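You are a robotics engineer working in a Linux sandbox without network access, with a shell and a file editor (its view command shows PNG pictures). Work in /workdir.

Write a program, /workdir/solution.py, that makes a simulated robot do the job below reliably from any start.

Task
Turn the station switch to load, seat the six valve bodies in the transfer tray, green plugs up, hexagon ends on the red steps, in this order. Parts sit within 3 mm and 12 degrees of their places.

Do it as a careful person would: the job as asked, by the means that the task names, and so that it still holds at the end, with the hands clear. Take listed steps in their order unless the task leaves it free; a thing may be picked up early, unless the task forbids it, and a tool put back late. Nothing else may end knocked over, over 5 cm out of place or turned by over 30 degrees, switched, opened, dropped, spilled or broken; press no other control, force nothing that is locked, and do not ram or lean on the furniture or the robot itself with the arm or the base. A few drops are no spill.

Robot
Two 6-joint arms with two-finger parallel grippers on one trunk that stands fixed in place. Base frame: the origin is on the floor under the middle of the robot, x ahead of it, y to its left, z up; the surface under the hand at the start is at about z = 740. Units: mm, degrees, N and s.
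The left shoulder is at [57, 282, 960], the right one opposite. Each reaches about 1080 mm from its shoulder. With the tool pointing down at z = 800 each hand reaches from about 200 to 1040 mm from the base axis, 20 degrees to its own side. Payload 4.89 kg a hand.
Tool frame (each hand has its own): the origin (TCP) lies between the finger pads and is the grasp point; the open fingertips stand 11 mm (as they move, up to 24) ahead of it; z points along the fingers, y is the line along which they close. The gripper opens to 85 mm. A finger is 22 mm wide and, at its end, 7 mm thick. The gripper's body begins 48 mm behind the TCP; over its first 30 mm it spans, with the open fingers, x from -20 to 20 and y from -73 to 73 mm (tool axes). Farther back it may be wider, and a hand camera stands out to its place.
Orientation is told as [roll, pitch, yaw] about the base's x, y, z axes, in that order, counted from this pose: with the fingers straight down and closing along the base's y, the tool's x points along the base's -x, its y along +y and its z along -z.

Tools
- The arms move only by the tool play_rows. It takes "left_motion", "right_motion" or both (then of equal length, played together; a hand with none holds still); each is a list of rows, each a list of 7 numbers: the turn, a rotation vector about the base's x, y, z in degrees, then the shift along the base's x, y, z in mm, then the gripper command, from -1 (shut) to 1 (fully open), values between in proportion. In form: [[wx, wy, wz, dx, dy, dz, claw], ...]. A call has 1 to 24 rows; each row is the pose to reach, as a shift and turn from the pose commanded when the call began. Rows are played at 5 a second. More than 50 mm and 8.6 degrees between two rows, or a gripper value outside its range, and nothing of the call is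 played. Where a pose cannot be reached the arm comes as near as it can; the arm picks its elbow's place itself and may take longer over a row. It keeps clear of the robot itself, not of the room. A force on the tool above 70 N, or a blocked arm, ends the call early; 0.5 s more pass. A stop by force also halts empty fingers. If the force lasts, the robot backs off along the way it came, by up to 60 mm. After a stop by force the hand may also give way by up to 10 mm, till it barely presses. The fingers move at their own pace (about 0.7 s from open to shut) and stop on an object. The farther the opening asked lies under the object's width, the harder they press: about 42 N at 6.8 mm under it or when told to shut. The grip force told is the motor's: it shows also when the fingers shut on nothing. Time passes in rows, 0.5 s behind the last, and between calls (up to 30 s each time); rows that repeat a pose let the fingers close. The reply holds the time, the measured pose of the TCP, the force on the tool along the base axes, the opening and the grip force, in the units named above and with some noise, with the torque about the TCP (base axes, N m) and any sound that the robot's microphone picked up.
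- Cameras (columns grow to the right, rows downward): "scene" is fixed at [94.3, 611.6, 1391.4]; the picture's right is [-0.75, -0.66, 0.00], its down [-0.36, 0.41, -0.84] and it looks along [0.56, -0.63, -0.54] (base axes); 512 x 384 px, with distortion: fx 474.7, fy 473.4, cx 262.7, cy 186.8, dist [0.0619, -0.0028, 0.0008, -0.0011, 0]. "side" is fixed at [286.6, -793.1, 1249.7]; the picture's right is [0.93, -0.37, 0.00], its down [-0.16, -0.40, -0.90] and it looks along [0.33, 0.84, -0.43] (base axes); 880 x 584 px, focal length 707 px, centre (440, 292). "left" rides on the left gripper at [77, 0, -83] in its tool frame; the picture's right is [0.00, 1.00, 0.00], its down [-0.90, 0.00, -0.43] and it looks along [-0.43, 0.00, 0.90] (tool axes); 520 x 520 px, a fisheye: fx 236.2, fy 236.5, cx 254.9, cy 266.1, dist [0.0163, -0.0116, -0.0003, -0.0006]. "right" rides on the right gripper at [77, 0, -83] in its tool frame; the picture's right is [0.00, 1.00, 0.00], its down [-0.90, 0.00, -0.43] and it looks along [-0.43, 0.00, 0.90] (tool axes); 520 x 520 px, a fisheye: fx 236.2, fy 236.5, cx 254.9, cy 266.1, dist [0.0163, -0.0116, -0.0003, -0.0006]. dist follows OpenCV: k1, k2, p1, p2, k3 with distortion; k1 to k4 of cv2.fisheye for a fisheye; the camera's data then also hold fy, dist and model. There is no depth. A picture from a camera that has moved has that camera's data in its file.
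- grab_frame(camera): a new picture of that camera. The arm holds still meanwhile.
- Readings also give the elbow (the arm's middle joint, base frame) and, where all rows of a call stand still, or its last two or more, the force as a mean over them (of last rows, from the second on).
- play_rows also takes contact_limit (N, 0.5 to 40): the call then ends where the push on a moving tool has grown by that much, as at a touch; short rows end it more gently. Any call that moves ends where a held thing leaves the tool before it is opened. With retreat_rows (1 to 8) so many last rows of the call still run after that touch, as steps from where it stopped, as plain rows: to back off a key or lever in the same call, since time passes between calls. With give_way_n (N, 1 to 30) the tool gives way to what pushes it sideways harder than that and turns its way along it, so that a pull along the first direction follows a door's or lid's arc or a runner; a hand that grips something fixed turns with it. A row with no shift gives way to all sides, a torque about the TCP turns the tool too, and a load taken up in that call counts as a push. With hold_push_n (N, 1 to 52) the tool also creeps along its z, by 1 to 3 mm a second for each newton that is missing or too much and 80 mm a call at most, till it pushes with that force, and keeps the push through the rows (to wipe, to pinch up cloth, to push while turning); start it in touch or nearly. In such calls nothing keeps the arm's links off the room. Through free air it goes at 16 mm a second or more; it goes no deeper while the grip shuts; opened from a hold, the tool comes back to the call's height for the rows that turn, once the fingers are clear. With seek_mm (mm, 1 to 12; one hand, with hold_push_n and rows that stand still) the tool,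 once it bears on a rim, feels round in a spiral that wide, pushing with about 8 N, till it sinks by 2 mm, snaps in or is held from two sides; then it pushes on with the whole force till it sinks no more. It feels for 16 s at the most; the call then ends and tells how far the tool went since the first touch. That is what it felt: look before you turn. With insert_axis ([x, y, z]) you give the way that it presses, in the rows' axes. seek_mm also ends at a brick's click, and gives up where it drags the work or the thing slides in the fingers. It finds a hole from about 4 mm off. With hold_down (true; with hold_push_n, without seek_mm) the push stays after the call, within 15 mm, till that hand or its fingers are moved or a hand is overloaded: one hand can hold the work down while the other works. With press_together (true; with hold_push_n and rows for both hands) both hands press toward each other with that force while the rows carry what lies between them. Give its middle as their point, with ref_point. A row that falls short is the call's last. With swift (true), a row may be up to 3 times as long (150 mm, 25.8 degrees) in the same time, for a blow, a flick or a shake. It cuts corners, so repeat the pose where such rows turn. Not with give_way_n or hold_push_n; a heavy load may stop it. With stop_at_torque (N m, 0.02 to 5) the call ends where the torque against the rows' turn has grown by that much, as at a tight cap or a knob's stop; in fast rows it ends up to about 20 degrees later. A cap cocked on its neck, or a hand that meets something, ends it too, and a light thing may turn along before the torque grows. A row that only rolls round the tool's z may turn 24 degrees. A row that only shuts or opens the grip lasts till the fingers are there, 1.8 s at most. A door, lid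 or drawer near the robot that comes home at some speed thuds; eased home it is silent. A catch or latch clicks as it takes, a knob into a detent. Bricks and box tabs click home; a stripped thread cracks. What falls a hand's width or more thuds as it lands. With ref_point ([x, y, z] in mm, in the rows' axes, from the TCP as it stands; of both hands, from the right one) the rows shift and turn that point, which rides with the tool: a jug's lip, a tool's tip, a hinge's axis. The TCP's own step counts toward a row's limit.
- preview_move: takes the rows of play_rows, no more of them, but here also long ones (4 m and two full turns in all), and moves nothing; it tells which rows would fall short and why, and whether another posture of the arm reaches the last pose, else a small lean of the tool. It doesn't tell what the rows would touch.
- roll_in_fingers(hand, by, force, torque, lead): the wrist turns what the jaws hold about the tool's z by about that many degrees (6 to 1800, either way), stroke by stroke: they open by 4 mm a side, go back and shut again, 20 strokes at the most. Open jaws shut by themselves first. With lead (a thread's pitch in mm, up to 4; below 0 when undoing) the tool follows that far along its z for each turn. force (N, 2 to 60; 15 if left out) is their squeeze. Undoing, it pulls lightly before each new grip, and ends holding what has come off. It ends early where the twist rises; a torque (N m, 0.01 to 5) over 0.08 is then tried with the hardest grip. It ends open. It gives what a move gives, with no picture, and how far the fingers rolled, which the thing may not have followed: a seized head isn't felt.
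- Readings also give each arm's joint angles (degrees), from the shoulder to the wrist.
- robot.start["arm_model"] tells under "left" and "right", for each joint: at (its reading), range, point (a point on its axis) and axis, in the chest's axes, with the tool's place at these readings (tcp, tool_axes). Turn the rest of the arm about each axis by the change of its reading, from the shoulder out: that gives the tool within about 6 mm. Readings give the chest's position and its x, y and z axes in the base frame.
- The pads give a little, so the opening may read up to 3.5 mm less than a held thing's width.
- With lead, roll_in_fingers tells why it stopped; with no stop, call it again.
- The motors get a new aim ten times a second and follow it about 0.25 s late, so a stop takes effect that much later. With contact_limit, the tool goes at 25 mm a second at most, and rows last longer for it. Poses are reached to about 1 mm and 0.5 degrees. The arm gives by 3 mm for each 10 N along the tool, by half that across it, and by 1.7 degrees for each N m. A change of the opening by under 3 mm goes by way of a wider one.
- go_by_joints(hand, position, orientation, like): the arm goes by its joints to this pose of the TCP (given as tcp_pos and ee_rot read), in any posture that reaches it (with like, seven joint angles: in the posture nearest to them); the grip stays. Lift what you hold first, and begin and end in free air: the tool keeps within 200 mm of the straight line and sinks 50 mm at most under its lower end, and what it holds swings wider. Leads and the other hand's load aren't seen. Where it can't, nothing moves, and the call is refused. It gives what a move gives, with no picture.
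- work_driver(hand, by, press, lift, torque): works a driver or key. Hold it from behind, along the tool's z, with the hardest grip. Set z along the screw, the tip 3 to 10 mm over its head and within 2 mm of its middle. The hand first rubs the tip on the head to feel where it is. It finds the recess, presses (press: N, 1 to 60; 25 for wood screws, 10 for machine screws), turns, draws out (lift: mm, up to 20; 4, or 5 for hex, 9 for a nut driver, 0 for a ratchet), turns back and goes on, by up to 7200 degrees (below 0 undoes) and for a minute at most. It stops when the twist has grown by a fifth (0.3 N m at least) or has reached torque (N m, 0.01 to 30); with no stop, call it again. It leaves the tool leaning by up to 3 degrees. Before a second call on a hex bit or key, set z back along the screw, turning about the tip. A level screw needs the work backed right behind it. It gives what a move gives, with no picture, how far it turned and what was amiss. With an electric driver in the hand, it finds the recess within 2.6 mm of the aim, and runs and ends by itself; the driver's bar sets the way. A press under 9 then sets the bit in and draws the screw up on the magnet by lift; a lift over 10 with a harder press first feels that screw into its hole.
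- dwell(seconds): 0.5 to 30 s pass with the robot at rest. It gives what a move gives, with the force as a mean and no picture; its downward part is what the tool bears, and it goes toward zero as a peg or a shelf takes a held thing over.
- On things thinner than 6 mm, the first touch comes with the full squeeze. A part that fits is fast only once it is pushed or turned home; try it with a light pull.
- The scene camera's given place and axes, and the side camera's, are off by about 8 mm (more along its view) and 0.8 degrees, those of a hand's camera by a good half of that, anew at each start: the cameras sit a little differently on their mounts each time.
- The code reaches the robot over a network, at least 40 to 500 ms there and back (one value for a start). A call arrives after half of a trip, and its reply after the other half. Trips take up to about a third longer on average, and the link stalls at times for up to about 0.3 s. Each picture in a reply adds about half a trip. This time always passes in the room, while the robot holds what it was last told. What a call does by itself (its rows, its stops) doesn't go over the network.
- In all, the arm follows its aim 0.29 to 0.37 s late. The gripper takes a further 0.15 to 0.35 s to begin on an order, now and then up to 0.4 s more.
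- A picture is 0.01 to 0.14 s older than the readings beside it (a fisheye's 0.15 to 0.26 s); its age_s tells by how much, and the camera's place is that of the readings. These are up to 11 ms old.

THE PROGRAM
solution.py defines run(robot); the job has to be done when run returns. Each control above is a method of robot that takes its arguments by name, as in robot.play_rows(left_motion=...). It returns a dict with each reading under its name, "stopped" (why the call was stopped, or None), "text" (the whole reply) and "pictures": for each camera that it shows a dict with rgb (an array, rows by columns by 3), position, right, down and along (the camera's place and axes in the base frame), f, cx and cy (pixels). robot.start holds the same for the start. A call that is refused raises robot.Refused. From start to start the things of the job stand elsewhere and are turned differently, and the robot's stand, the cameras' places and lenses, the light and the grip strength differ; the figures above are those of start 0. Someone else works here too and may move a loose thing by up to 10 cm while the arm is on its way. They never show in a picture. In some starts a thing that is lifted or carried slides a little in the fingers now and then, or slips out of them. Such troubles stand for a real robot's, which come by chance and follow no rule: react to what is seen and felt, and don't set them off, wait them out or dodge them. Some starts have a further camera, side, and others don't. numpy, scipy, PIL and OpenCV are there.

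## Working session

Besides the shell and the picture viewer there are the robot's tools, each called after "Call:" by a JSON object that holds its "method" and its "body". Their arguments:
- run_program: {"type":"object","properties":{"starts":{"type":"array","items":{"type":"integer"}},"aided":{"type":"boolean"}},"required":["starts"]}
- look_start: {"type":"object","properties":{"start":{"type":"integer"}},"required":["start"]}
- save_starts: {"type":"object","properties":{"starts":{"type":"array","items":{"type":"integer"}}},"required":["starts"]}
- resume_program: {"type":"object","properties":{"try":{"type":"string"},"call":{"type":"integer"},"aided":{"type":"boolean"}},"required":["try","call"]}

Start 0 reads:
time: 0.0
left_tcp_pos: [572.9, 275.2, 1119.7]
left_ee_rot: [0.0, 0.0, 0.0]
left_ft_force: [0.4, 0.6, -0.1]
left_torque: [-0.02, -0.01, -0.01]
left_width: 85.0
left_grip_force: 0.1
left_joint angles: [1.2, 3.3, 0.0, 90.1, 93.3, 90.0, 1.2]
left_elbow: [85.0, 416.2, 1386.7]
right_tcp_pos: [530.6, -181.1, 1154.5]
right_ee_rot: [0.0, 0.0, 0.0]
right_ft_force: [0.2, -0.5, 0.6]
right_torque: [-0.01, 0.02, -0.01]
right_width: 85.0
right_grip_force: 0.1
right_joint angles: [12.2, 2.5, 0.0, 85.7, 88.3, 90.0, 12.2]
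right_elbow: [75.9, -413.0, 1385.9]
chest position: [0.2, 0.0, 960.0]
chest axes: [[1.0, 0.0, 0.0], [0.0, 1.0, 0.0], [0.0, 0.0, 1.0]]
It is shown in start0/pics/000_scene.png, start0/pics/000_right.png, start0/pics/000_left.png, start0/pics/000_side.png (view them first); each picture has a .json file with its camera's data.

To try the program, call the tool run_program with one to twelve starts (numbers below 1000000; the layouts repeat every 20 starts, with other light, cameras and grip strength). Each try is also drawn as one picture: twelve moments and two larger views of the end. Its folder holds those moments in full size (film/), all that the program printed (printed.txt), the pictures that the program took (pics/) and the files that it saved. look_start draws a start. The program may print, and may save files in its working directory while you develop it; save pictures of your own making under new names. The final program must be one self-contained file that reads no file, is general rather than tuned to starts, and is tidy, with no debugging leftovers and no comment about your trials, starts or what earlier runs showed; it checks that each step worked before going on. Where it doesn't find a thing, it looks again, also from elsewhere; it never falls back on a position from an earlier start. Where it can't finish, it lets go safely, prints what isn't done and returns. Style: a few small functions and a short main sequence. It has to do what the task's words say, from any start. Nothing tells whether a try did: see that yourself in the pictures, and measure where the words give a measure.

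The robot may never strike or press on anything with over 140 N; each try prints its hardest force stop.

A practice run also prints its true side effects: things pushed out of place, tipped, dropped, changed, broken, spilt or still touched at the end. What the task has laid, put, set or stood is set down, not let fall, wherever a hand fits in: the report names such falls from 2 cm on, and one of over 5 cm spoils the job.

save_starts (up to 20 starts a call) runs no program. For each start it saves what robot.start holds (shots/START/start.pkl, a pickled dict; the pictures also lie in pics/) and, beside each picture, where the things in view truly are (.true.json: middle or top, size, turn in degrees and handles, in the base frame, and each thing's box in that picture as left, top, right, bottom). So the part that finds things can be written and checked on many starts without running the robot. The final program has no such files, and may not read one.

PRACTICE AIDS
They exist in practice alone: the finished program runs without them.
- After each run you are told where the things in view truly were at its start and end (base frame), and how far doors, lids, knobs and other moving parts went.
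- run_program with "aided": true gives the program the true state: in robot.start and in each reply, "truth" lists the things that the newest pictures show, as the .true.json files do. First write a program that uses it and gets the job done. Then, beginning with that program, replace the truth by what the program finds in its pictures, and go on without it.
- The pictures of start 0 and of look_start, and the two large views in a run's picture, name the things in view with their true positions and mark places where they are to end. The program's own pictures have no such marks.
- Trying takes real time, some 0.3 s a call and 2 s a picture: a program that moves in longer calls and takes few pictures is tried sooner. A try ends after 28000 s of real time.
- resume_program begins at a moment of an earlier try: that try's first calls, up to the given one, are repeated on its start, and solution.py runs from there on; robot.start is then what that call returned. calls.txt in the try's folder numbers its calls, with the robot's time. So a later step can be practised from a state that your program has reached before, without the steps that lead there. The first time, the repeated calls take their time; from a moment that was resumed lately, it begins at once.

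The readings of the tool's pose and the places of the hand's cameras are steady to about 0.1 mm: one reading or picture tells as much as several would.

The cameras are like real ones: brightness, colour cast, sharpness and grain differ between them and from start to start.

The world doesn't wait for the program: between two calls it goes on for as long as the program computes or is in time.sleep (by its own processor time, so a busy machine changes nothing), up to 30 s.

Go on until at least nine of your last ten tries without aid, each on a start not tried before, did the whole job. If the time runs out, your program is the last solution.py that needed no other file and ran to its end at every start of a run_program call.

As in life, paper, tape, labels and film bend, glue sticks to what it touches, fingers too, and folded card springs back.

```bash
cd /workdir; ls -laR . | head -60; cat start0/pics/*.json; nproc; free -g; python3 -V; pip list 2>/dev/null
```

```text
.:
total 16
drwxr-xr-x  4 agent agent 4096 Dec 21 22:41 .
drwxr-xr-x 22 root  root  4096 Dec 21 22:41 ..
drwxr-xr-x  2 agent agent 4096 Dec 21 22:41 pics
drwxr-xr-x  3 agent agent 4096 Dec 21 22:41 start0

./pics:
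total 8
drwxr-xr-x 2 agent agent 4096 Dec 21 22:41 .
drwxr-xr-x 4 agent agent 4096 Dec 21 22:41 ..

./start0:
total 12
drwxr-xr-x 3 agent agent 4096 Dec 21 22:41 .
drwxr-xr-x 4 agent agent 4096 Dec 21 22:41 ..
drwxr-xr-x 2 agent agent 4096 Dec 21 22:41 pics

./start0/pics:
total 1596
drwxr-xr-x 2 agent agent   4096 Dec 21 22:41 .
drwxr-xr-x 3 agent agent   4096 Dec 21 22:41 ..
-rw-r--r-- 1 agent agent    270 Jan  1  1970 000_left.json
-rw-r--r-- 1 agent agent 330403 Jan  1  1970 000_left.png
-rw-r--r-- 1 agent agent    268 Jan  1  1970 000_right.json
-rw-r--r-- 1 agent agent 327555 Jan  1  1970 000_right.png
-rw-r--r-- 1 agent agent    273 Jan  1  1970 000_scene.json
-rw-r--r-- 1 agent agent 281805 Jan  1  1970 000_scene.png
-rw-r--r-- 1 agent agent    194 Jan  1  1970 000_side.json
-rw-r--r-- 1 agent agent 666809 Jan  1  1970 000_side.png
{"position": [496.2, 275.7, 1202.4], "right": [0.0012, 1.0, 0.001], "down": [0.9028, -0.0015, 0.4302], "along": [0.4302, 0.0004, -0.9028], "f": 236.2, "cx": 254.9, "cy": 266.1, "fy": 236.5, "dist": [0.0163, -0.0116, -0.0003, -0.0006], "model": "fisheye", "age_s": 0.174}{"position": [454.4, -181.2, 1237.6], "right": [0.0013, 1.0, 0.0015], "down": [0.9028, -0.0018, 0.43], "along": [0.43, 0.0008, -0.9028], "f": 236.2, "cx": 254.9, "cy": 266.1, "fy": 236.5, "dist": [0.0163, -0.0116, -0.0003, -0.0006], "model": "fisheye", "age_s": 0.233}{"position": [94.3, 611.6, 1391.4], "right": [-0.7493, -0.6623, 0.0], "down": [-0.3593, 0.4065, -0.84], "along": [0.5563, -0.6294, -0.5426], "f": 474.7, "cx": 262.7, "cy": 186.8, "fy": 473.4, "dist": [0.0619, -0.0028, 0.0008, -0.0011, 0], "model": "radial", "age_s": 0.076}{"position": [286.6, -793.1, 1249.7], "right": [0.93, -0.3676, 0.0], "down": [-0.1565, -0.396, -0.9048], "along": [0.3326, 0.8415, -0.4258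], "f": 707.0, "cx": 440.0, "cy": 292.0, "age_s": 0.069}2
               total        used        free      shared  buff/cache   available
Mem:               3           0           3           0           0           3
Swap:              0           0           0
Python 3.13.15
```

View /workdir/start0/pics/000_scene.png

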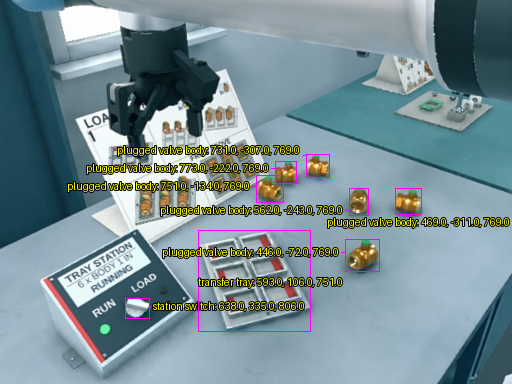

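View /workdir/start0/pics/000_side.png

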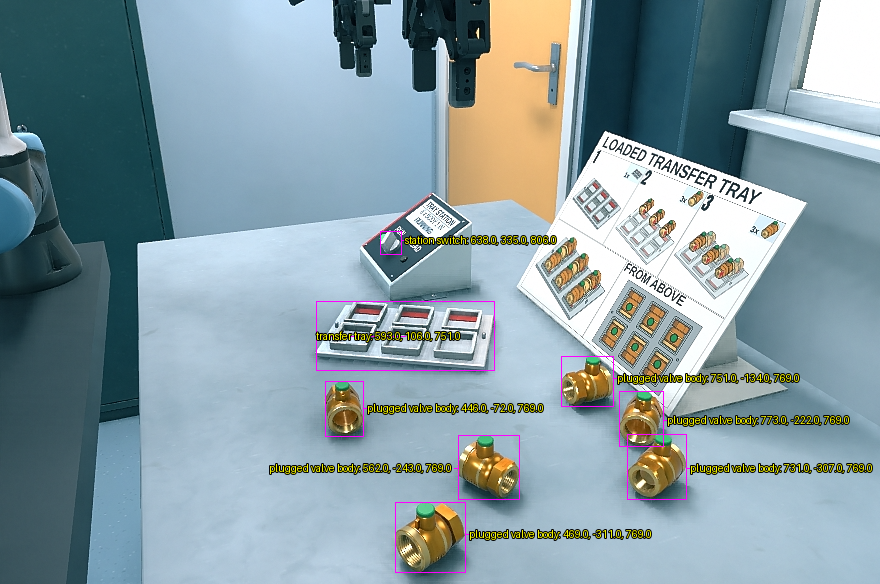

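View /workdir/start0/pics/000_left.png

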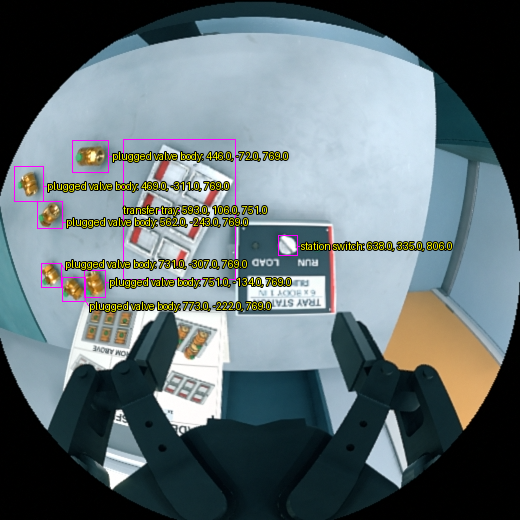

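View /workdir/start0/pics/000_right.png

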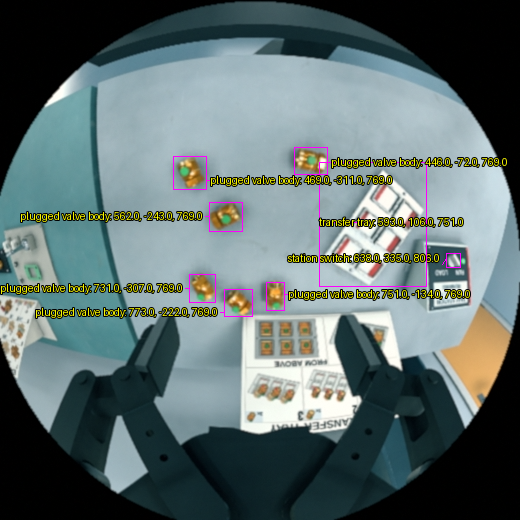

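Call:
{"method": "save_starts", "body": {"starts": [0,1,2,3,4,5,6,7,8,9,10,11,12,13,14,15,16,17,18,19]}}

```text
shots/0: start.pkl, pics/000_scene.true.json, pics/000_right.true.json, pics/000_left.true.json, pics/000_side.true.json
shots/1: start.pkl, pics/000_scene.true.json, pics/000_right.true.json, pics/000_left.true.json, pics/000_side.true.json
shots/2: start.pkl, pics/000_scene.true.json, pics/000_right.true.json, pics/000_left.true.json, pics/000_side.true.json
shots/3: start.pkl, pics/000_scene.true.json, pics/000_right.true.json, pics/000_left.true.json, pics/000_side.true.json
shots/4: start.pkl, pics/000_scene.true.json, pics/000_right.true.json, pics/000_left.true.json, pics/000_side.true.json
shots/5: start.pkl, pics/000_scene.true.json, pics/000_right.true.json, pics/000_left.true.json, pics/000_side.true.json
shots/6: start.pkl, pics/000_scene.true.json, pics/000_right.true.json, pics/000_left.true.json, pics/000_side.true.json
shots/7: start.pkl, pics/000_scene.true.json, pics/000_right.true.json, pics/000_left.true.json, pics/000_side.true.json
shots/8: start.pkl, pics/000_scene.true.json, pics/000_right.true.json, pics/000_left.true.json, pics/000_side.true.json
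shots/9: start.pkl, pics/000_scene.true.json, pics/000_right.true.json, pics/000_left.true.json, pics/000_side.true.json
shots/10: start.pkl, pics/000_scene.true.json, pics/000_right.true.json, pics/000_left.true.json, pics/000_side.true.json
shots/11: start.pkl, pics/000_scene.true.json, pics/000_right.true.json, pics/000_left.true.json, pics/000_side.true.json
shots/12: start.pkl, pics/000_scene.true.json, pics/000_right.true.json, pics/000_left.true.json, pics/000_side.true.json
shots/13: start.pkl, pics/000_scene.true.json, pics/000_right.true.json, pics/000_left.true.json, pics/000_side.true.json
shots/14: start.pkl, pics/000_scene.true.json, pics/000_right.true.json, pics/000_left.true.json, pics/000_side.true.json
shots/15: start.pkl, pics/000_scene.true.json, pics/000_right.true.json, pics/000_left.true.json, pics/000_side.true.json
shots/16: start.pkl, pics/000_scene.true.json, pics/000_right.true.json, pics/000_left.true.json, pics/000_side.true.json
shots/17: start.pkl, pics/000_scene.true.json, pics/000_right.true.json, pics/000_left.true.json, pics/000_side.true.json
shots/18: start.pkl, pics/000_scene.true.json, pics/000_right.true.json, pics/000_left.true.json, pics/000_side.true.json
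shots/19: start.pkl, pics/000_scene.true.json, pics/000_right.true.json, pics/000_left.true.json, pics/000_side.true.json
```

```bash
cd /workdir; ls -R shots | head -40; cat shots/0/pics/*true.json | head -150; python3 -c "
import cv2, scipy, numpy, PIL; print(cv2.__version__, scipy.__version__, numpy.__version__, PIL.__version__)"
```

```text
shots:
0
1
10
11
12
13
14
15
16
17
18
19
2
3
4
5
6
7
8
9

shots/0:
pics
start.pkl

shots/0/pics:
000_left.json
000_left.png
000_left.true.json
000_right.json
000_right.png
000_right.true.json
000_scene.json
000_scene.png
000_scene.true.json
000_side.json
000_side.png
000_side.true.json

{"time_s": 0.0, "things": [{"name": "station switch", "centre": [638.0, 335.0, 806.0], "handles": [[633.0, 335.0, 813.0]], "moves": "turns", "axis": [0.53, 0.0, -0.85], "pivot": [644.0, 335.0, 796.0], "now": -40.0, "shut_open": [-40.0, 40.0], "box": [278, 235, 297, 255]}, {"name": "transfer tray", "centre": [593.0, 106.0, 751.0], "size": [244.0, 160.0, 22.0], "yaw": -30.0, "tilt": 0, "foot_top_z": [740.0, 762.0], "box": [123, 139, 235, 279]}, {"name": "plugged valve body", "centre": [773.0, -222.0, 769.0], "size": [54.0, 43.0, 59.0], "yaw": -136.0, "tilt": 0, "foot_top_z": [740.0, 799.0], "box": [62, 277, 85, 301]}, {"name": "plugged valve body", "centre": [751.0, -134.0, 769.0], "size": [54.0, 43.0, 59.0], "yaw": 3.0, "tilt": 0, "foot_top_z": [740.0, 799.0], "box": [84, 270, 105, 297]}, {"name": "plugged valve body", "centre": [469.0, -311.0, 769.0], "size": [54.0, 43.0, 59.0], "yaw": -158.0, "tilt": 0, "foot_top_z": [740.0, 799.0], "box": [14, 166, 43, 201]}, {"name": "plugged valve body", "centre": [731.0, -307.0, 769.0], "size": [54.0, 43.0, 59.0], "yaw": 25.0, "tilt": 0, "foot_top_z": [740.0, 799.0], "box": [41, 263, 61, 287]}, {"name": "plugged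 valve body", "centre": [562.0, -243.0, 769.0], "size": [54.0, 43.0, 59.0], "yaw": 117.0, "tilt": 0, "foot_top_z": [740.0, 799.0], "box": [37, 201, 62, 228]}, {"name": "plugged valve body", "centre": [446.0, -72.0, 769.0], "size": [54.0, 43.0, 59.0], "yaw": -99.0, "tilt": 0, "foot_top_z": [740.0, 799.0], "box": [72, 140, 108, 172]}]}{"time_s": 0.0, "things": [{"name": "station switch", "centre": [638.0, 335.0, 806.0], "handles": [[633.0, 335.0, 813.0]], "moves": "turns", "axis": [0.53, 0.0, -0.85], "pivot": [644.0, 335.0, 796.0], "now": -40.0, "shut_open": [-40.0, 40.0], "box": [446, 253, 460, 267]}, {"name": "transfer tray", "centre": [593.0, 106.0, 751.0], "size": [244.0, 160.0, 22.0], "yaw": -30.0, "tilt": 0, "foot_top_z": [740.0, 762.0], "box": [319, 162, 426, 286]}, {"name": "plugged valve body", "centre": [773.0, -222.0, 769.0], "size": [54.0, 43.0, 59.0], "yaw": -136.0, "tilt": 0, "foot_top_z": [740.0, 799.0], "box": [224, 289, 252, 316]}, {"name": "plugged valve body", "centre": [751.0, -134.0, 769.0], "size": [54.0, 43.0, 59.0], "yaw": 3.0, "tilt": 0, "foot_top_z": [740.0, 799.0], "box": [266, 282, 284, 310]}, {"name": "plugged valve body", "centre": [469.0, -311.0, 769.0], "size": [54.0, 43.0, 59.0], "yaw": -158.0, "tilt": 0, "foot_top_z": [740.0, 799.0], "box": [173, 156, 206, 189]}, {"name": "plugged valve body", "centre": [731.0, -307.0, 769.0], "size": [54.0, 43.0, 59.0], "yaw": 25.0, "tilt": 0, "foot_top_z": [740.0, 799.0], "box": [189, 274, 215, 302]}, {"name": "plugged valve body", "centre": [562.0, -243.0, 769.0], "size": [54.0, 43.0, 59.0], "yaw": 117.0, "tilt": 0, "foot_top_z": [740.0, 799.0], "box": [209, 202, 242, 231]}, {"name": "plugged valve body", "centre": [446.0, -72.0, 769.0], "size": [54.0, 43.0, 59.0], "yaw": -99.0, "tilt": 0, "foot_top_z":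 [740.0, 799.0], "box": [294, 147, 327, 174]}]}{"time_s": 0.0, "things": [{"name": "station switch", "centre": [638.0, 335.0, 806.0], "handles": [[633.0, 335.0, 813.0]], "moves": "turns", "axis": [0.53, 0.0, -0.85], "pivot": [644.0, 335.0, 796.0], "now": -40.0, "shut_open": [-40.0, 40.0], "box": [125, 298, 149, 318]}, {"name": "transfer tray", "centre": [593.0, 106.0, 751.0], "size": [244.0, 160.0, 22.0], "yaw": -30.0, "tilt": 0, "foot_top_z": [740.0, 762.0], "box": [198, 230, 310, 331]}, {"name": "plugged valve body", "centre": [773.0, -222.0, 769.0], "size": [54.0, 43.0, 59.0], "yaw": -136.0, "tilt": 0, "foot_top_z": [740.0, 799.0], "box": [275, 161, 296, 183]}, {"name": "plugged valve body", "centre": [751.0, -134.0, 769.0], "size": [54.0, 43.0, 59.0], "yaw": 3.0, "tilt": 0, "foot_top_z": [740.0, 799.0], "box": [256, 175, 283, 202]}, {"name": "plugged valve body", "centre": [469.0, -311.0, 769.0], "size": [54.0, 43.0, 59.0], "yaw": -158.0, "tilt": 0, "foot_top_z": [740.0, 799.0], "box": [395, 188, 421, 214]}, {"name": "plugged valve body", "centre": [731.0, -307.0, 769.0], "size": [54.0, 43.0, 59.0], "yaw": 25.0, "tilt": 0, "foot_top_z": [740.0, 799.0], "box": [306, 154, 329, 177]}, {"name": "plugged valve body", "centre": [562.0, -243.0, 769.0], "size": [54.0, 43.0, 59.0], "yaw": 117.0, "tilt": 0, "foot_top_z": [740.0, 799.0], "box": [349, 188, 368, 215]}, {"name": "plugged valve body", "centre": [446.0, -72.0, 769.0], "size": [54.0, 43.0, 59.0], "yaw": -99.0, "tilt": 0, "foot_top_z": [740.0, 799.0], "box": [345, 239, 379, 271]}]}{"time_s": 0.0, "things": [{"name": "station switch", "centre": [638.0, 335.0, 806.0], "handles": [[633.0, 335.0, 813.0]], "moves": "turns", "axis": [0.53, 0.0, -0.85], "pivot": [644.0, 335.0, 796.0], "now": -40.0, "shut_open": [-40.0, 40.0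], "box": [380, 231, 401, 254]}, {"name": "transfer tray", "centre": [593.0, 106.0, 751.0], "size": [244.0, 160.0, 22.0], "yaw": -30.0, "tilt": 0, "foot_top_z": [740.0, 762.0], "box": [316, 301, 494, 370]}, {"name": "plugged valve body", "centre": [773.0, -222.0, 769.0], "size": [54.0, 43.0, 59.0], "yaw": -136.0, "tilt": 0, "foot_top_z": [740.0, 799.0], "box": [619, 391, 663, 446]}, {"name": "plugged valve body", "centre": [751.0, -134.0, 769.0], "size": [54.0, 43.0, 59.0], "yaw": 3.0, "tilt": 0, "foot_top_z": [740.0, 799.0], "box": [561, 356, 613, 406]}, {"name": "plugged valve body", "centre": [469.0, -311.0, 769.0], "size": [54.0, 43.0, 59.0], "yaw": -158.0, "tilt": 0, "foot_top_z": [740.0, 799.0], "box": [395, 502, 465, 572]}, {"name": "plugged valve body", "centre": [731.0, -307.0, 769.0], "size": [54.0, 43.0, 59.0], "yaw": 25.0, "tilt": 0, "foot_top_z": [740.0, 799.0], "box": [627, 434, 686, 499]}, {"name": "plugged valve body", "centre": [562.0, -243.0, 769.0], "size": [54.0, 43.0, 59.0], "yaw": 117.0, "tilt": 0, "foot_top_z": [740.0, 799.0], "box": [458, 435, 519, 499]}, {"name": "plugged valve body", "centre": [446.0, -72.0, 769.0], "size": [54.0, 43.0, 59.0], "yaw": -99.0, "tilt": 0, "foot_top_z": [740.0, 799.0], "box": [325, 381, 363, 436]}]}4.12.0 1.16.1 2.3.5 12.3.0
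```

```bash
cd /workdir; cat > summ.py <<'E'
import json,glob,pickle,numpy as np
for s in range(20):
    st=pickle.load(open(f'shots/{s}/start.pkl','rb'))
    th={}
    for f in glob.glob(f'shots/{s}/pics/*.true.json'):
        for t in json.load(open(f))['things']:
            th[(t['name'],tuple(t['centre']))]=t
    print('---',s,list(st['pictures']),st['left_tcp_pos'],st['right_tcp_pos'],st['chest position'], st['left_ee_rot'])
    for k,t in sorted(th.items()):
        t=dict(t);t.pop('box');
        if 'valve' in k[0]: print('   v',t['centre'],t['size'],t['yaw'],t['tilt'],t['foot_top_z'])
        else: print('  ',t)
st=pickle.load(open(f'shots/0/start.pkl','rb'))
for k,v in st.items():
    if k!='pictures': print(k,v)
E
python3 summ.py
```

```text
--- 0 ['scene', 'right', 'left', 'side'] [572.9, 275.2, 1119.7] [530.6, -181.1, 1154.5] [0.2, 0.0, 960.0] [0.0, 0.0, 0.0]
   v [446.0, -72.0, 769.0] [54.0, 43.0, 59.0] -99.0 0 [740.0, 799.0]
   v [469.0, -311.0, 769.0] [54.0, 43.0, 59.0] -158.0 0 [740.0, 799.0]
   v [562.0, -243.0, 769.0] [54.0, 43.0, 59.0] 117.0 0 [740.0, 799.0]
   v [731.0, -307.0, 769.0] [54.0, 43.0, 59.0] 25.0 0 [740.0, 799.0]
   v [751.0, -134.0, 769.0] [54.0, 43.0, 59.0] 3.0 0 [740.0, 799.0]
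   v [773.0, -222.0, 769.0] [54.0, 43.0, 59.0] -136.0 0 [740.0, 799.0]
   {'name': 'station switch', 'centre': [638.0, 335.0, 806.0], 'handles': [[633.0, 335.0, 813.0]], 'moves': 'turns', 'axis': [0.53, 0.0, -0.85], 'pivot': [644.0, 335.0, 796.0], 'now': -40.0, 'shut_open': [-40.0, 40.0]}
   {'name': 'transfer tray', 'centre': [593.0, 106.0, 751.0], 'size': [244.0, 160.0, 22.0], 'yaw': -30.0, 'tilt': 0, 'foot_top_z': [740.0, 762.0]}
--- 1 ['scene', 'right', 'left', 'side'] [549.9, 108.2, 1053.1] [590.0, -340.8, 1093.9] [0.1, 0.2, 960.1] [0.0, 0.0, 0.1]
   {'name': 'leaflet', 'centre': [894.0, 24.0, 873.0], 'size': [420.0, 193.0, 265.0], 'yaw': -86.0, 'tilt': 0, 'foot_top_z': [740.0, 1005.0]}
   v [413.0, -244.0, 769.0] [54.0, 43.0, 59.0] 1.0 0 [740.0, 799.0]
   v [571.0, -522.0, 769.0] [54.0, 43.0, 59.0] 123.0 0 [740.0, 799.0]
   v [611.0, -405.0, 769.0] [54.0, 43.0, 59.0] 170.0 0 [740.0, 799.0]
   v [621.0, -322.0, 769.0] [54.0, 43.0, 59.0] 96.0 0 [740.0, 799.0]
   v [752.0, -303.0, 769.0] [54.0, 43.0, 59.0] -91.0 0 [740.0, 799.0]
   v [801.0, -367.0, 769.0] [54.0, 43.0, 59.0] 180.0 0 [740.0, 799.0]
   {'name': 'station switch', 'centre': [638.0, 235.0, 806.0], 'handles': [[633.0, 235.0, 813.0]], 'moves': 'turns', 'axis': [0.53, 0.0, -0.85], 'pivot': [644.0, 235.0, 796.0], 'now': -40.0, 'shut_open': [-40.0, 40.0]}
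   {'name': 'transfer tray', 'centre': [555.0, -71.0, 751.0], 'size': [244.0, 160.0, 22.0], 'yaw': 17.0, 'tilt': 0, 'foot_top_z': [740.0, 762.0]}
--- 2 ['scene', 'right', 'left', 'side'] [618.8, 378.1, 1100.1] [540.1, -150.7, 1047.4] [0.3, 0.2, 959.9] [0.0, 0.0, 0.0]
   v [620.0, -282.0, 769.0] [54.0, 43.0, 59.0] 15.0 0 [740.0, 799.0]
   v [680.0, -122.0, 769.0] [54.0, 43.0, 59.0] -149.0 0 [740.0, 799.0]
   v [703.0, 4.0, 769.0] [54.0, 43.0, 59.0] -4.0 0 [740.0, 799.0]
   v [780.0, -148.0, 769.0] [54.0, 43.0, 59.0] -55.0 0 [740.0, 799.0]
   v [874.0, -230.0, 769.0] [54.0, 43.0, 59.0] 139.0 0 [740.0, 799.0]
   v [922.0, -84.0, 769.0] [54.0, 43.0, 59.0] -75.0 0 [740.0, 799.0]
   {'name': 'station switch', 'centre': [788.0, 385.0, 806.0], 'handles': [[783.0, 385.0, 813.0]], 'moves': 'turns', 'axis': [0.53, 0.0, -0.85], 'pivot': [794.0, 385.0, 796.0], 'now': -40.0, 'shut_open': [-40.0, 40.0]}
   {'name': 'transfer tray', 'centre': [623.0, 244.0, 751.0], 'size': [244.0, 160.0, 22.0], 'yaw': 138.0, 'tilt': 0, 'foot_top_z': [740.0, 762.0]}
--- 3 ['scene', 'right', 'left', 'side'] [495.2, 263.1, 1110.5] [539.3, -265.0, 1100.3] [0.1, 0.0, 959.9] [0.0, 0.0, 0.0]
   v [690.0, -288.0, 769.0] [54.0, 43.0, 59.0] -63.0 0 [740.0, 799.0]
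   v [694.0, -190.0, 769.0] [54.0, 43.0, 59.0] -136.0 0 [740.0, 799.0]
   v [700.0, -402.0, 769.0] [54.0, 43.0, 59.0] 0.0 0 [740.0, 799.0]
   v [802.0, -134.0, 769.0] [54.0, 43.0, 59.0] -81.0 0 [740.0, 799.0]
   v [905.0, -181.0, 769.0] [54.0, 43.0, 59.0] -161.0 0 [740.0, 799.0]
   v [906.0, -345.0, 769.0] [54.0, 43.0, 59.0] 151.0 0 [740.0, 799.0]
   {'name': 'station switch', 'centre': [788.0, 285.0, 806.0], 'handles': [[783.0, 285.0, 813.0]], 'moves': 'turns', 'axis': [0.53, 0.0, -0.85], 'pivot': [794.0, 285.0, 796.0], 'now': -40.0, 'shut_open': [-40.0, 40.0]}
   {'name': 'transfer tray', 'centre': [694.0, 48.0, 751.0], 'size': [244.0, 160.0, 22.0], 'yaw': 7.0, 'tilt': 0, 'foot_top_z': [740.0, 762.0]}
--- 4 ['scene', 'right', 'left', 'side'] [593.4, 163.5, 1072.9] [504.3, -245.3, 1095.8] [0.0, 0.0, 960.0] [0.0, 0.0, 0.0]
   v [501.0, -412.0, 769.0] [54.0, 43.0, 59.0] 68.0 0 [740.0, 799.0]
   v [673.0, -247.0, 769.0] [54.0, 43.0, 59.0] -46.0 0 [740.0, 799.0]
   v [683.0, -331.0, 769.0] [54.0, 43.0, 59.0] 175.0 0 [740.0, 799.0]
   v [739.0, -446.0, 769.0] [54.0, 43.0, 59.0] -111.0 0 [740.0, 799.0]
   v [819.0, -207.0, 769.0] [54.0, 43.0, 59.0] -81.0 0 [740.0, 799.0]
   v [830.0, -283.0, 769.0] [54.0, 43.0, 59.0] 174.0 0 [740.0, 799.0]
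   {'name': 'station switch', 'centre': [738.0, 235.0, 806.0], 'handles': [[733.0, 235.0, 813.0]], 'moves': 'turns', 'axis': [0.53, 0.0, -0.85], 'pivot': [744.0, 235.0, 796.0], 'now': -40.0, 'shut_open': [-40.0, 40.0]}
   {'name': 'transfer tray', 'centre': [757.0, -14.0, 751.0], 'size': [244.0, 160.0, 22.0], 'yaw': 147.0, 'tilt': 0, 'foot_top_z': [740.0, 762.0]}
--- 5 ['scene', 'right', 'left', 'side'] [512.1, 227.6, 1068.5] [586.2, -167.1, 1081.7] [0.2, 0.1, 960.0] [0.0, 0.0, 0.0]
   v [576.0, -74.0, 769.0] [54.0, 43.0, 59.0] -35.0 0 [740.0, 799.0]
   v [627.0, -236.0, 769.0] [54.0, 43.0, 59.0] 132.0 0 [740.0, 799.0]
   v [760.0, -229.0, 769.0] [54.0, 43.0, 59.0] 16.0 0 [740.0, 799.0]
   v [839.0, -359.0, 769.0] [54.0, 43.0, 59.0] 49.0 0 [740.0, 799.0]
   v [862.0, -118.0, 769.0] [54.0, 43.0, 59.0] -45.0 0 [740.0, 799.0]
   v [885.0, 6.0, 769.0] [54.0, 43.0, 59.0] 81.0 0 [740.0, 799.0]
   {'name': 'station switch', 'centre': [738.0, 385.0, 806.0], 'handles': [[733.0, 385.0, 813.0]], 'moves': 'turns', 'axis': [0.53, 0.0, -0.85], 'pivot': [744.0, 385.0, 796.0], 'now': -40.0, 'shut_open': [-40.0, 40.0]}
   {'name': 'transfer tray', 'centre': [663.0, 143.0, 751.0], 'size': [244.0, 160.0, 22.0], 'yaw': 135.0, 'tilt': 0, 'foot_top_z': [740.0, 762.0]}
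--- 6 ['scene', 'right', 'left', 'side'] [659.9, 246.2, 1045.1] [571.1, -223.9, 1080.3] [-0.0, 0.3, 960.0] [0.0, 0.0, 0.0]
   v [539.0, -394.0, 769.0] [54.0, 43.0, 59.0] -166.0 0 [740.0, 799.0]
   v [637.0, -324.0, 769.0] [54.0, 43.0, 59.0] 120.0 0 [740.0, 799.0]
   v [652.0, -199.0, 769.0] [54.0, 43.0, 59.0] 159.0 0 [740.0, 799.0]
   v [766.0, -239.0, 769.0] [54.0, 43.0, 59.0] 15.0 0 [740.0, 799.0]
   v [833.0, -146.0, 769.0] [54.0, 43.0, 59.0] -85.0 0 [740.0, 799.0]
   v [868.0, -261.0, 769.0] [54.0, 43.0, 59.0] -77.0 0 [740.0, 799.0]
   {'name': 'station switch', 'centre': [738.0, 285.0, 806.0], 'handles': [[733.0, 285.0, 813.0]], 'moves': 'turns', 'axis': [0.53, 0.0, -0.85], 'pivot': [744.0, 285.0, 796.0], 'now': -40.0, 'shut_open': [-40.0, 40.0]}
   {'name': 'transfer tray', 'centre': [775.0, 66.0, 751.0], 'size': [244.0, 160.0, 22.0], 'yaw': -12.0, 'tilt': 0, 'foot_top_z': [740.0, 762.0]}
--- 7 ['scene', 'right', 'left', 'side'] [524.0, 199.3, 1045.4] [502.6, -248.2, 1136.5] [0.1, -0.1, 960.0] [0.0, 0.0, 0.0]
   v [530.0, -161.0, 769.0] [54.0, 43.0, 59.0] -129.0 0 [740.0, 799.0]
   v [599.0, -268.0, 769.0] [54.0, 43.0, 59.0] 4.0 0 [740.0, 799.0]
   v [797.0, -107.0, 769.0] [54.0, 43.0, 59.0] 132.0 0 [740.0, 799.0]
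   v [801.0, -253.0, 769.0] [54.0, 43.0, 59.0] 107.0 0 [740.0, 799.0]
   v [824.0, -441.0, 769.0] [54.0, 43.0, 59.0] 129.0 0 [740.0, 799.0]
   v [889.0, -345.0, 769.0] [54.0, 43.0, 59.0] 175.0 0 [740.0, 799.0]
   {'name': 'station switch', 'centre': [688.0, 285.0, 806.0], 'handles': [[683.0, 285.0, 813.0]], 'moves': 'turns', 'axis': [0.53, 0.0, -0.85], 'pivot': [694.0, 285.0, 796.0], 'now': -40.0, 'shut_open': [-40.0, 40.0]}
   {'name': 'transfer tray', 'centre': [548.0, -3.0, 751.0], 'size': [244.0, 160.0, 22.0], 'yaw': -10.0, 'tilt': 0, 'foot_top_z': [740.0, 762.0]}
--- 8 ['scene', 'right', 'left', 'side'] [532.2, 175.6, 1125.5] [625.9, -341.0, 1143.4] [-0.0, 0.1, 959.9] [0.0, 0.0, 0.0]
   v [602.0, -130.0, 769.0] [54.0, 43.0, 59.0] 38.0 0 [740.0, 799.0]
   v [670.0, -429.0, 769.0] [54.0, 43.0, 59.0] -59.0 0 [740.0, 799.0]
   v [706.0, -213.0, 769.0] [54.0, 43.0, 59.0] 143.0 0 [740.0, 799.0]
   v [754.0, -336.0, 769.0] [54.0, 43.0, 59.0] -109.0 0 [740.0, 799.0]
   v [842.0, -207.0, 769.0] [54.0, 43.0, 59.0] 104.0 0 [740.0, 799.0]
   v [1005.0, -345.0, 769.0] [54.0, 43.0, 59.0] 57.0 0 [740.0, 799.0]
   {'name': 'station switch', 'centre': [738.0, 285.0, 806.0], 'handles': [[733.0, 285.0, 813.0]], 'moves': 'turns', 'axis': [0.53, 0.0, -0.85], 'pivot': [744.0, 285.0, 796.0], 'now': -40.0, 'shut_open': [-40.0, 40.0]}
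   {'name': 'transfer tray', 'centre': [731.0, 43.0, 751.0], 'size': [244.0, 160.0, 22.0], 'yaw': -12.0, 'tilt': 0, 'foot_top_z': [740.0, 762.0]}
--- 9 ['scene', 'right', 'left', 'side'] [602.6, 240.0, 1133.8] [540.3, -150.2, 1074.8] [-0.0, -0.1, 960.0] [0.0, 0.0, 0.0]
   v [463.0, -110.0, 769.0] [54.0, 43.0, 59.0] 90.0 0 [740.0, 799.0]
   v [508.0, 28.0, 769.0] [54.0, 43.0, 59.0] 14.0 0 [740.0, 799.0]
   v [598.0, -236.0, 769.0] [54.0, 43.0, 59.0] 41.0 0 [740.0, 799.0]
   v [790.0, -166.0, 769.0] [54.0, 43.0, 59.0] -155.0 0 [740.0, 799.0]
   v [843.0, -255.0, 769.0] [54.0, 43.0, 59.0] 104.0 0 [740.0, 799.0]
   v [883.0, -345.0, 769.0] [54.0, 43.0, 59.0] 6.0 0 [740.0, 799.0]
   {'name': 'station switch', 'centre': [688.0, 285.0, 806.0], 'handles': [[683.0, 285.0, 813.0]], 'moves': 'turns', 'axis': [0.53, 0.0, -0.85], 'pivot': [694.0, 285.0, 796.0], 'now': -40.0, 'shut_open': [-40.0, 40.0]}
   {'name': 'transfer tray', 'centre': [703.0, 57.0, 751.0], 'size': [244.0, 160.0, 22.0], 'yaw': 169.0, 'tilt': 0, 'foot_top_z': [740.0, 762.0]}
--- 10 ['scene', 'right', 'left', 'side'] [688.3, 302.6, 1045.4] [507.2, -238.3, 1137.7] [-0.2, 0.0, 960.1] [0.0, 0.0, 0.0]
   v [702.0, -178.0, 769.0] [54.0, 43.0, 59.0] -18.0 0 [740.0, 799.0]
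   v [717.0, -339.0, 769.0] [54.0, 43.0, 59.0] -116.0 0 [740.0, 799.0]
   v [800.0, -457.0, 769.0] [54.0, 43.0, 59.0] -151.0 0 [740.0, 799.0]
   v [863.0, -196.0, 769.0] [54.0, 43.0, 59.0] 80.0 0 [740.0, 799.0]
   v [927.0, -324.0, 769.0] [54.0, 43.0, 59.0] -10.0 0 [740.0, 799.0]
   v [933.0, -17.0, 769.0] [54.0, 43.0, 59.0] -145.0 0 [740.0, 799.0]
   {'name': 'station switch', 'centre': [788.0, 235.0, 806.0], 'handles': [[783.0, 235.0, 813.0]], 'moves': 'turns', 'axis': [0.53, 0.0, -0.85], 'pivot': [794.0, 235.0, 796.0], 'now': -40.0, 'shut_open': [-40.0, 40.0]}
   {'name': 'transfer tray', 'centre': [699.0, 21.0, 751.0], 'size': [244.0, 160.0, 22.0], 'yaw': 149.0, 'tilt': 0, 'foot_top_z': [740.0, 762.0]}
--- 11 ['scene', 'right', 'left', 'side'] [505.6, 241.7, 1129.3] [535.0, -167.1, 1137.2] [0.1, -0.1, 960.1] [0.0, 0.0, 0.0]
   v [468.0, 65.0, 769.0] [54.0, 43.0, 59.0] -98.0 0 [740.0, 799.0]
   v [511.0, -32.0, 769.0] [54.0, 43.0, 59.0] -151.0 0 [740.0, 799.0]
   v [519.0, -259.0, 769.0] [54.0, 43.0, 59.0] 33.0 0 [740.0, 799.0]
   v [678.0, -229.0, 769.0] [54.0, 43.0, 59.0] -72.0 0 [740.0, 799.0]
   v [693.0, -63.0, 769.0] [54.0, 43.0, 59.0] -18.0 0 [740.0, 799.0]
   v [821.0, -294.0, 769.0] [54.0, 43.0, 59.0] 144.0 0 [740.0, 799.0]
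   {'name': 'station switch', 'centre': [638.0, 335.0, 806.0], 'handles': [[633.0, 335.0, 813.0]], 'moves': 'turns', 'axis': [0.53, 0.0, -0.85], 'pivot': [644.0, 335.0, 796.0], 'now': -40.0, 'shut_open': [-40.0, 40.0]}
   {'name': 'transfer tray', 'centre': [670.0, 104.0, 751.0], 'size': [244.0, 160.0, 22.0], 'yaw': 4.0, 'tilt': 0, 'foot_top_z': [740.0, 762.0]}
--- 12 ['scene', 'right', 'left', 'side'] [526.3, 193.2, 1109.2] [600.7, -325.3, 1126.0] [-0.0, 0.0, 960.0] [0.0, 0.0, 0.0]
   v [464.0, -53.0, 769.0] [54.0, 43.0, 59.0] -104.0 0 [740.0, 799.0]
   v [502.0, -390.0, 769.0] [54.0, 43.0, 59.0] -82.0 0 [740.0, 799.0]
   v [529.0, -233.0, 769.0] [54.0, 43.0, 59.0] -42.0 0 [740.0, 799.0]
   v [596.0, -375.0, 769.0] [54.0, 43.0, 59.0] -66.0 0 [740.0, 799.0]
   v [631.0, -239.0, 769.0] [54.0, 43.0, 59.0] 91.0 0 [740.0, 799.0]
   v [816.0, -421.0, 769.0] [54.0, 43.0, 59.0] 125.0 0 [740.0, 799.0]
   {'name': 'station switch', 'centre': [688.0, 235.0, 806.0], 'handles': [[683.0, 235.0, 813.0]], 'moves': 'turns', 'axis': [0.53, 0.0, -0.85], 'pivot': [694.0, 235.0, 796.0], 'now': -40.0, 'shut_open': [-40.0, 40.0]}
   {'name': 'transfer tray', 'centre': [646.0, 29.0, 751.0], 'size': [244.0, 160.0, 22.0], 'yaw': 174.0, 'tilt': 0, 'foot_top_z': [740.0, 762.0]}
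--- 13 ['scene', 'right', 'left', 'side'] [485.8, 280.0, 1131.5] [574.9, -177.3, 1140.7] [0.1, 0.1, 960.0] [0.0, 0.0, 0.0]
   v [641.0, -279.0, 769.0] [54.0, 43.0, 59.0] -32.0 0 [740.0, 799.0]
   v [654.0, 10.0, 769.0] [54.0, 43.0, 59.0] 98.0 0 [740.0, 799.0]
   v [703.0, -191.0, 769.0] [54.0, 43.0, 59.0] -135.0 0 [740.0, 799.0]
   v [790.0, -217.0, 769.0] [54.0, 43.0, 59.0] -119.0 0 [740.0, 799.0]
   v [855.0, -120.0, 769.0] [54.0, 43.0, 59.0] 33.0 0 [740.0, 799.0]
   v [867.0, -260.0, 769.0] [54.0, 43.0, 59.0] 71.0 0 [740.0, 799.0]
   {'name': 'station switch', 'centre': [738.0, 385.0, 806.0], 'handles': [[733.0, 385.0, 813.0]], 'moves': 'turns', 'axis': [0.53, 0.0, -0.85], 'pivot': [744.0, 385.0, 796.0], 'now': -40.0, 'shut_open': [-40.0, 40.0]}
   {'name': 'transfer tray', 'centre': [801.0, 68.0, 751.0], 'size': [244.0, 160.0, 22.0], 'yaw': -86.0, 'tilt': 0, 'foot_top_z': [740.0, 762.0]}
--- 14 ['scene', 'right', 'left', 'side'] [509.8, 233.2, 1118.0] [527.8, -188.6, 1134.5] [-0.1, -0.1, 960.1] [0.0, 0.0, 0.0]
   v [557.0, -127.0, 769.0] [54.0, 43.0, 59.0] 94.0 0 [740.0, 799.0]
   v [605.0, -207.0, 769.0] [54.0, 43.0, 59.0] -24.0 0 [740.0, 799.0]
   v [766.0, -87.0, 769.0] [54.0, 43.0, 59.0] 46.0 0 [740.0, 799.0]
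   v [771.0, -387.0, 769.0] [54.0, 43.0, 59.0] 31.0 0 [740.0, 799.0]
   v [773.0, -183.0, 769.0] [54.0, 43.0, 59.0] -29.0 0 [740.0, 799.0]
   v [880.0, -158.0, 769.0] [54.0, 43.0, 59.0] 51.0 0 [740.0, 799.0]
   {'name': 'station switch', 'centre': [738.0, 385.0, 806.0], 'handles': [[733.0, 385.0, 813.0]], 'moves': 'turns', 'axis': [0.53, 0.0, -0.85], 'pivot': [744.0, 385.0, 796.0], 'now': -40.0, 'shut_open': [-40.0, 40.0]}
   {'name': 'transfer tray', 'centre': [735.0, 97.0, 751.0], 'size': [244.0, 160.0, 22.0], 'yaw': 162.0, 'tilt': 0, 'foot_top_z': [740.0, 762.0]}
--- 15 ['scene', 'right', 'left', 'side'] [569.1, 316.1, 1058.2] [533.6, -171.7, 1124.3] [-0.1, 0.0, 960.1] [0.0, 0.0, 0.0]
   v [476.0, -106.0, 769.0] [54.0, 43.0, 59.0] -7.0 0 [740.0, 799.0]
   v [562.0, -187.0, 769.0] [54.0, 43.0, 59.0] -134.0 0 [740.0, 799.0]
   v [692.0, -136.0, 769.0] [54.0, 43.0, 59.0] 141.0 0 [740.0, 799.0]
   v [740.0, -371.0, 769.0] [54.0, 43.0, 59.0] 53.0 0 [740.0, 799.0]
   v [791.0, -126.0, 769.0] [54.0, 43.0, 59.0] 82.0 0 [740.0, 799.0]
   v [793.0, -213.0, 769.0] [54.0, 43.0, 59.0] 93.0 0 [740.0, 799.0]
   {'name': 'station switch', 'centre': [638.0, 335.0, 806.0], 'handles': [[633.0, 335.0, 813.0]], 'moves': 'turns', 'axis': [0.53, 0.0, -0.85], 'pivot': [644.0, 335.0, 796.0], 'now': -40.0, 'shut_open': [-40.0, 40.0]}
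   {'name': 'transfer tray', 'centre': [628.0, 94.0, 751.0], 'size': [244.0, 160.0, 22.0], 'yaw': -171.0, 'tilt': 0, 'foot_top_z': [740.0, 762.0]}
--- 16 ['scene', 'right', 'left', 'side'] [607.5, 178.9, 1052.9] [632.1, -336.1, 1116.9] [0.1, -0.0, 960.0] [0.0, 0.0, 0.0]
   v [556.0, -271.0, 769.0] [54.0, 43.0, 59.0] -94.0 0 [740.0, 799.0]
   v [556.0, -130.0, 769.0] [54.0, 43.0, 59.0] -168.0 0 [740.0, 799.0]
   v [638.0, -225.0, 769.0] [54.0, 43.0, 59.0] 30.0 0 [740.0, 799.0]
   v [723.0, -497.0, 769.0] [54.0, 43.0, 59.0] -36.0 0 [740.0, 799.0]
   v [850.0, -343.0, 769.0] [54.0, 43.0, 59.0] -36.0 0 [740.0, 799.0]
   v [925.0, -131.0, 769.0] [54.0, 43.0, 59.0] -152.0 0 [740.0, 799.0]
   {'name': 'station switch', 'centre': [788.0, 285.0, 806.0], 'handles': [[783.0, 285.0, 813.0]], 'moves': 'turns', 'axis': [0.53, 0.0, -0.85], 'pivot': [794.0, 285.0, 796.0], 'now': -40.0, 'shut_open': [-40.0, 40.0]}
   {'name': 'transfer tray', 'centre': [718.0, -6.0, 751.0], 'size': [244.0, 160.0, 22.0], 'yaw': 93.0, 'tilt': 0, 'foot_top_z': [740.0, 762.0]}
--- 17 ['scene', 'right', 'left', 'side'] [497.4, 258.8, 1122.5] [536.7, -162.1, 1104.3] [0.0, 0.1, 960.0] [0.0, 0.0, 0.0]
   v [458.0, -274.0, 769.0] [54.0, 43.0, 59.0] 84.0 0 [740.0, 799.0]
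   v [501.0, -67.0, 769.0] [54.0, 43.0, 59.0] 148.0 0 [740.0, 799.0]
   v [622.0, -355.0, 769.0] [54.0, 43.0, 59.0] 56.0 0 [740.0, 799.0]
   v [660.0, -135.0, 769.0] [54.0, 43.0, 59.0] -125.0 0 [740.0, 799.0]
   v [759.0, -118.0, 769.0] [54.0, 43.0, 59.0] -99.0 0 [740.0, 799.0]
   v [783.0, -291.0, 769.0] [54.0, 43.0, 59.0] 170.0 0 [740.0, 799.0]
   {'name': 'station switch', 'centre': [638.0, 335.0, 806.0], 'handles': [[633.0, 335.0, 813.0]], 'moves': 'turns', 'axis': [0.53, 0.0, -0.85], 'pivot': [644.0, 335.0, 796.0], 'now': -40.0, 'shut_open': [-40.0, 40.0]}
   {'name': 'transfer tray', 'centre': [722.0, 85.0, 751.0], 'size': [244.0, 160.0, 22.0], 'yaw': -80.0, 'tilt': 0, 'foot_top_z': [740.0, 762.0]}
--- 18 ['scene', 'right', 'left', 'side'] [481.1, 355.0, 1050.6] [408.0, -559.2, 1137.6] [-0.0, -0.0, 959.9] [0.0, 0.0, 0.0]
   v [555.0, -74.0, 769.0] [54.0, 43.0, 59.0] 5.0 0 [740.0, 799.0]
   v [590.0, -175.0, 769.0] [54.0, 43.0, 59.0] 91.0 0 [740.0, 799.0]
   v [732.0, -117.0, 769.0] [54.0, 43.0, 59.0] 162.0 0 [740.0, 799.0]
   v [773.0, -221.0, 769.0] [54.0, 43.0, 59.0] -33.0 0 [740.0, 799.0]
   v [830.0, -49.0, 769.0] [54.0, 43.0, 59.0] 6.0 0 [740.0, 799.0]Traceback (most recent call last):
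  File "/workdir/summ.py", line 10, in <module>
    t=dict(t);t.pop('box');
              ~~~~~^^^^^^^
KeyError: 'box'
```

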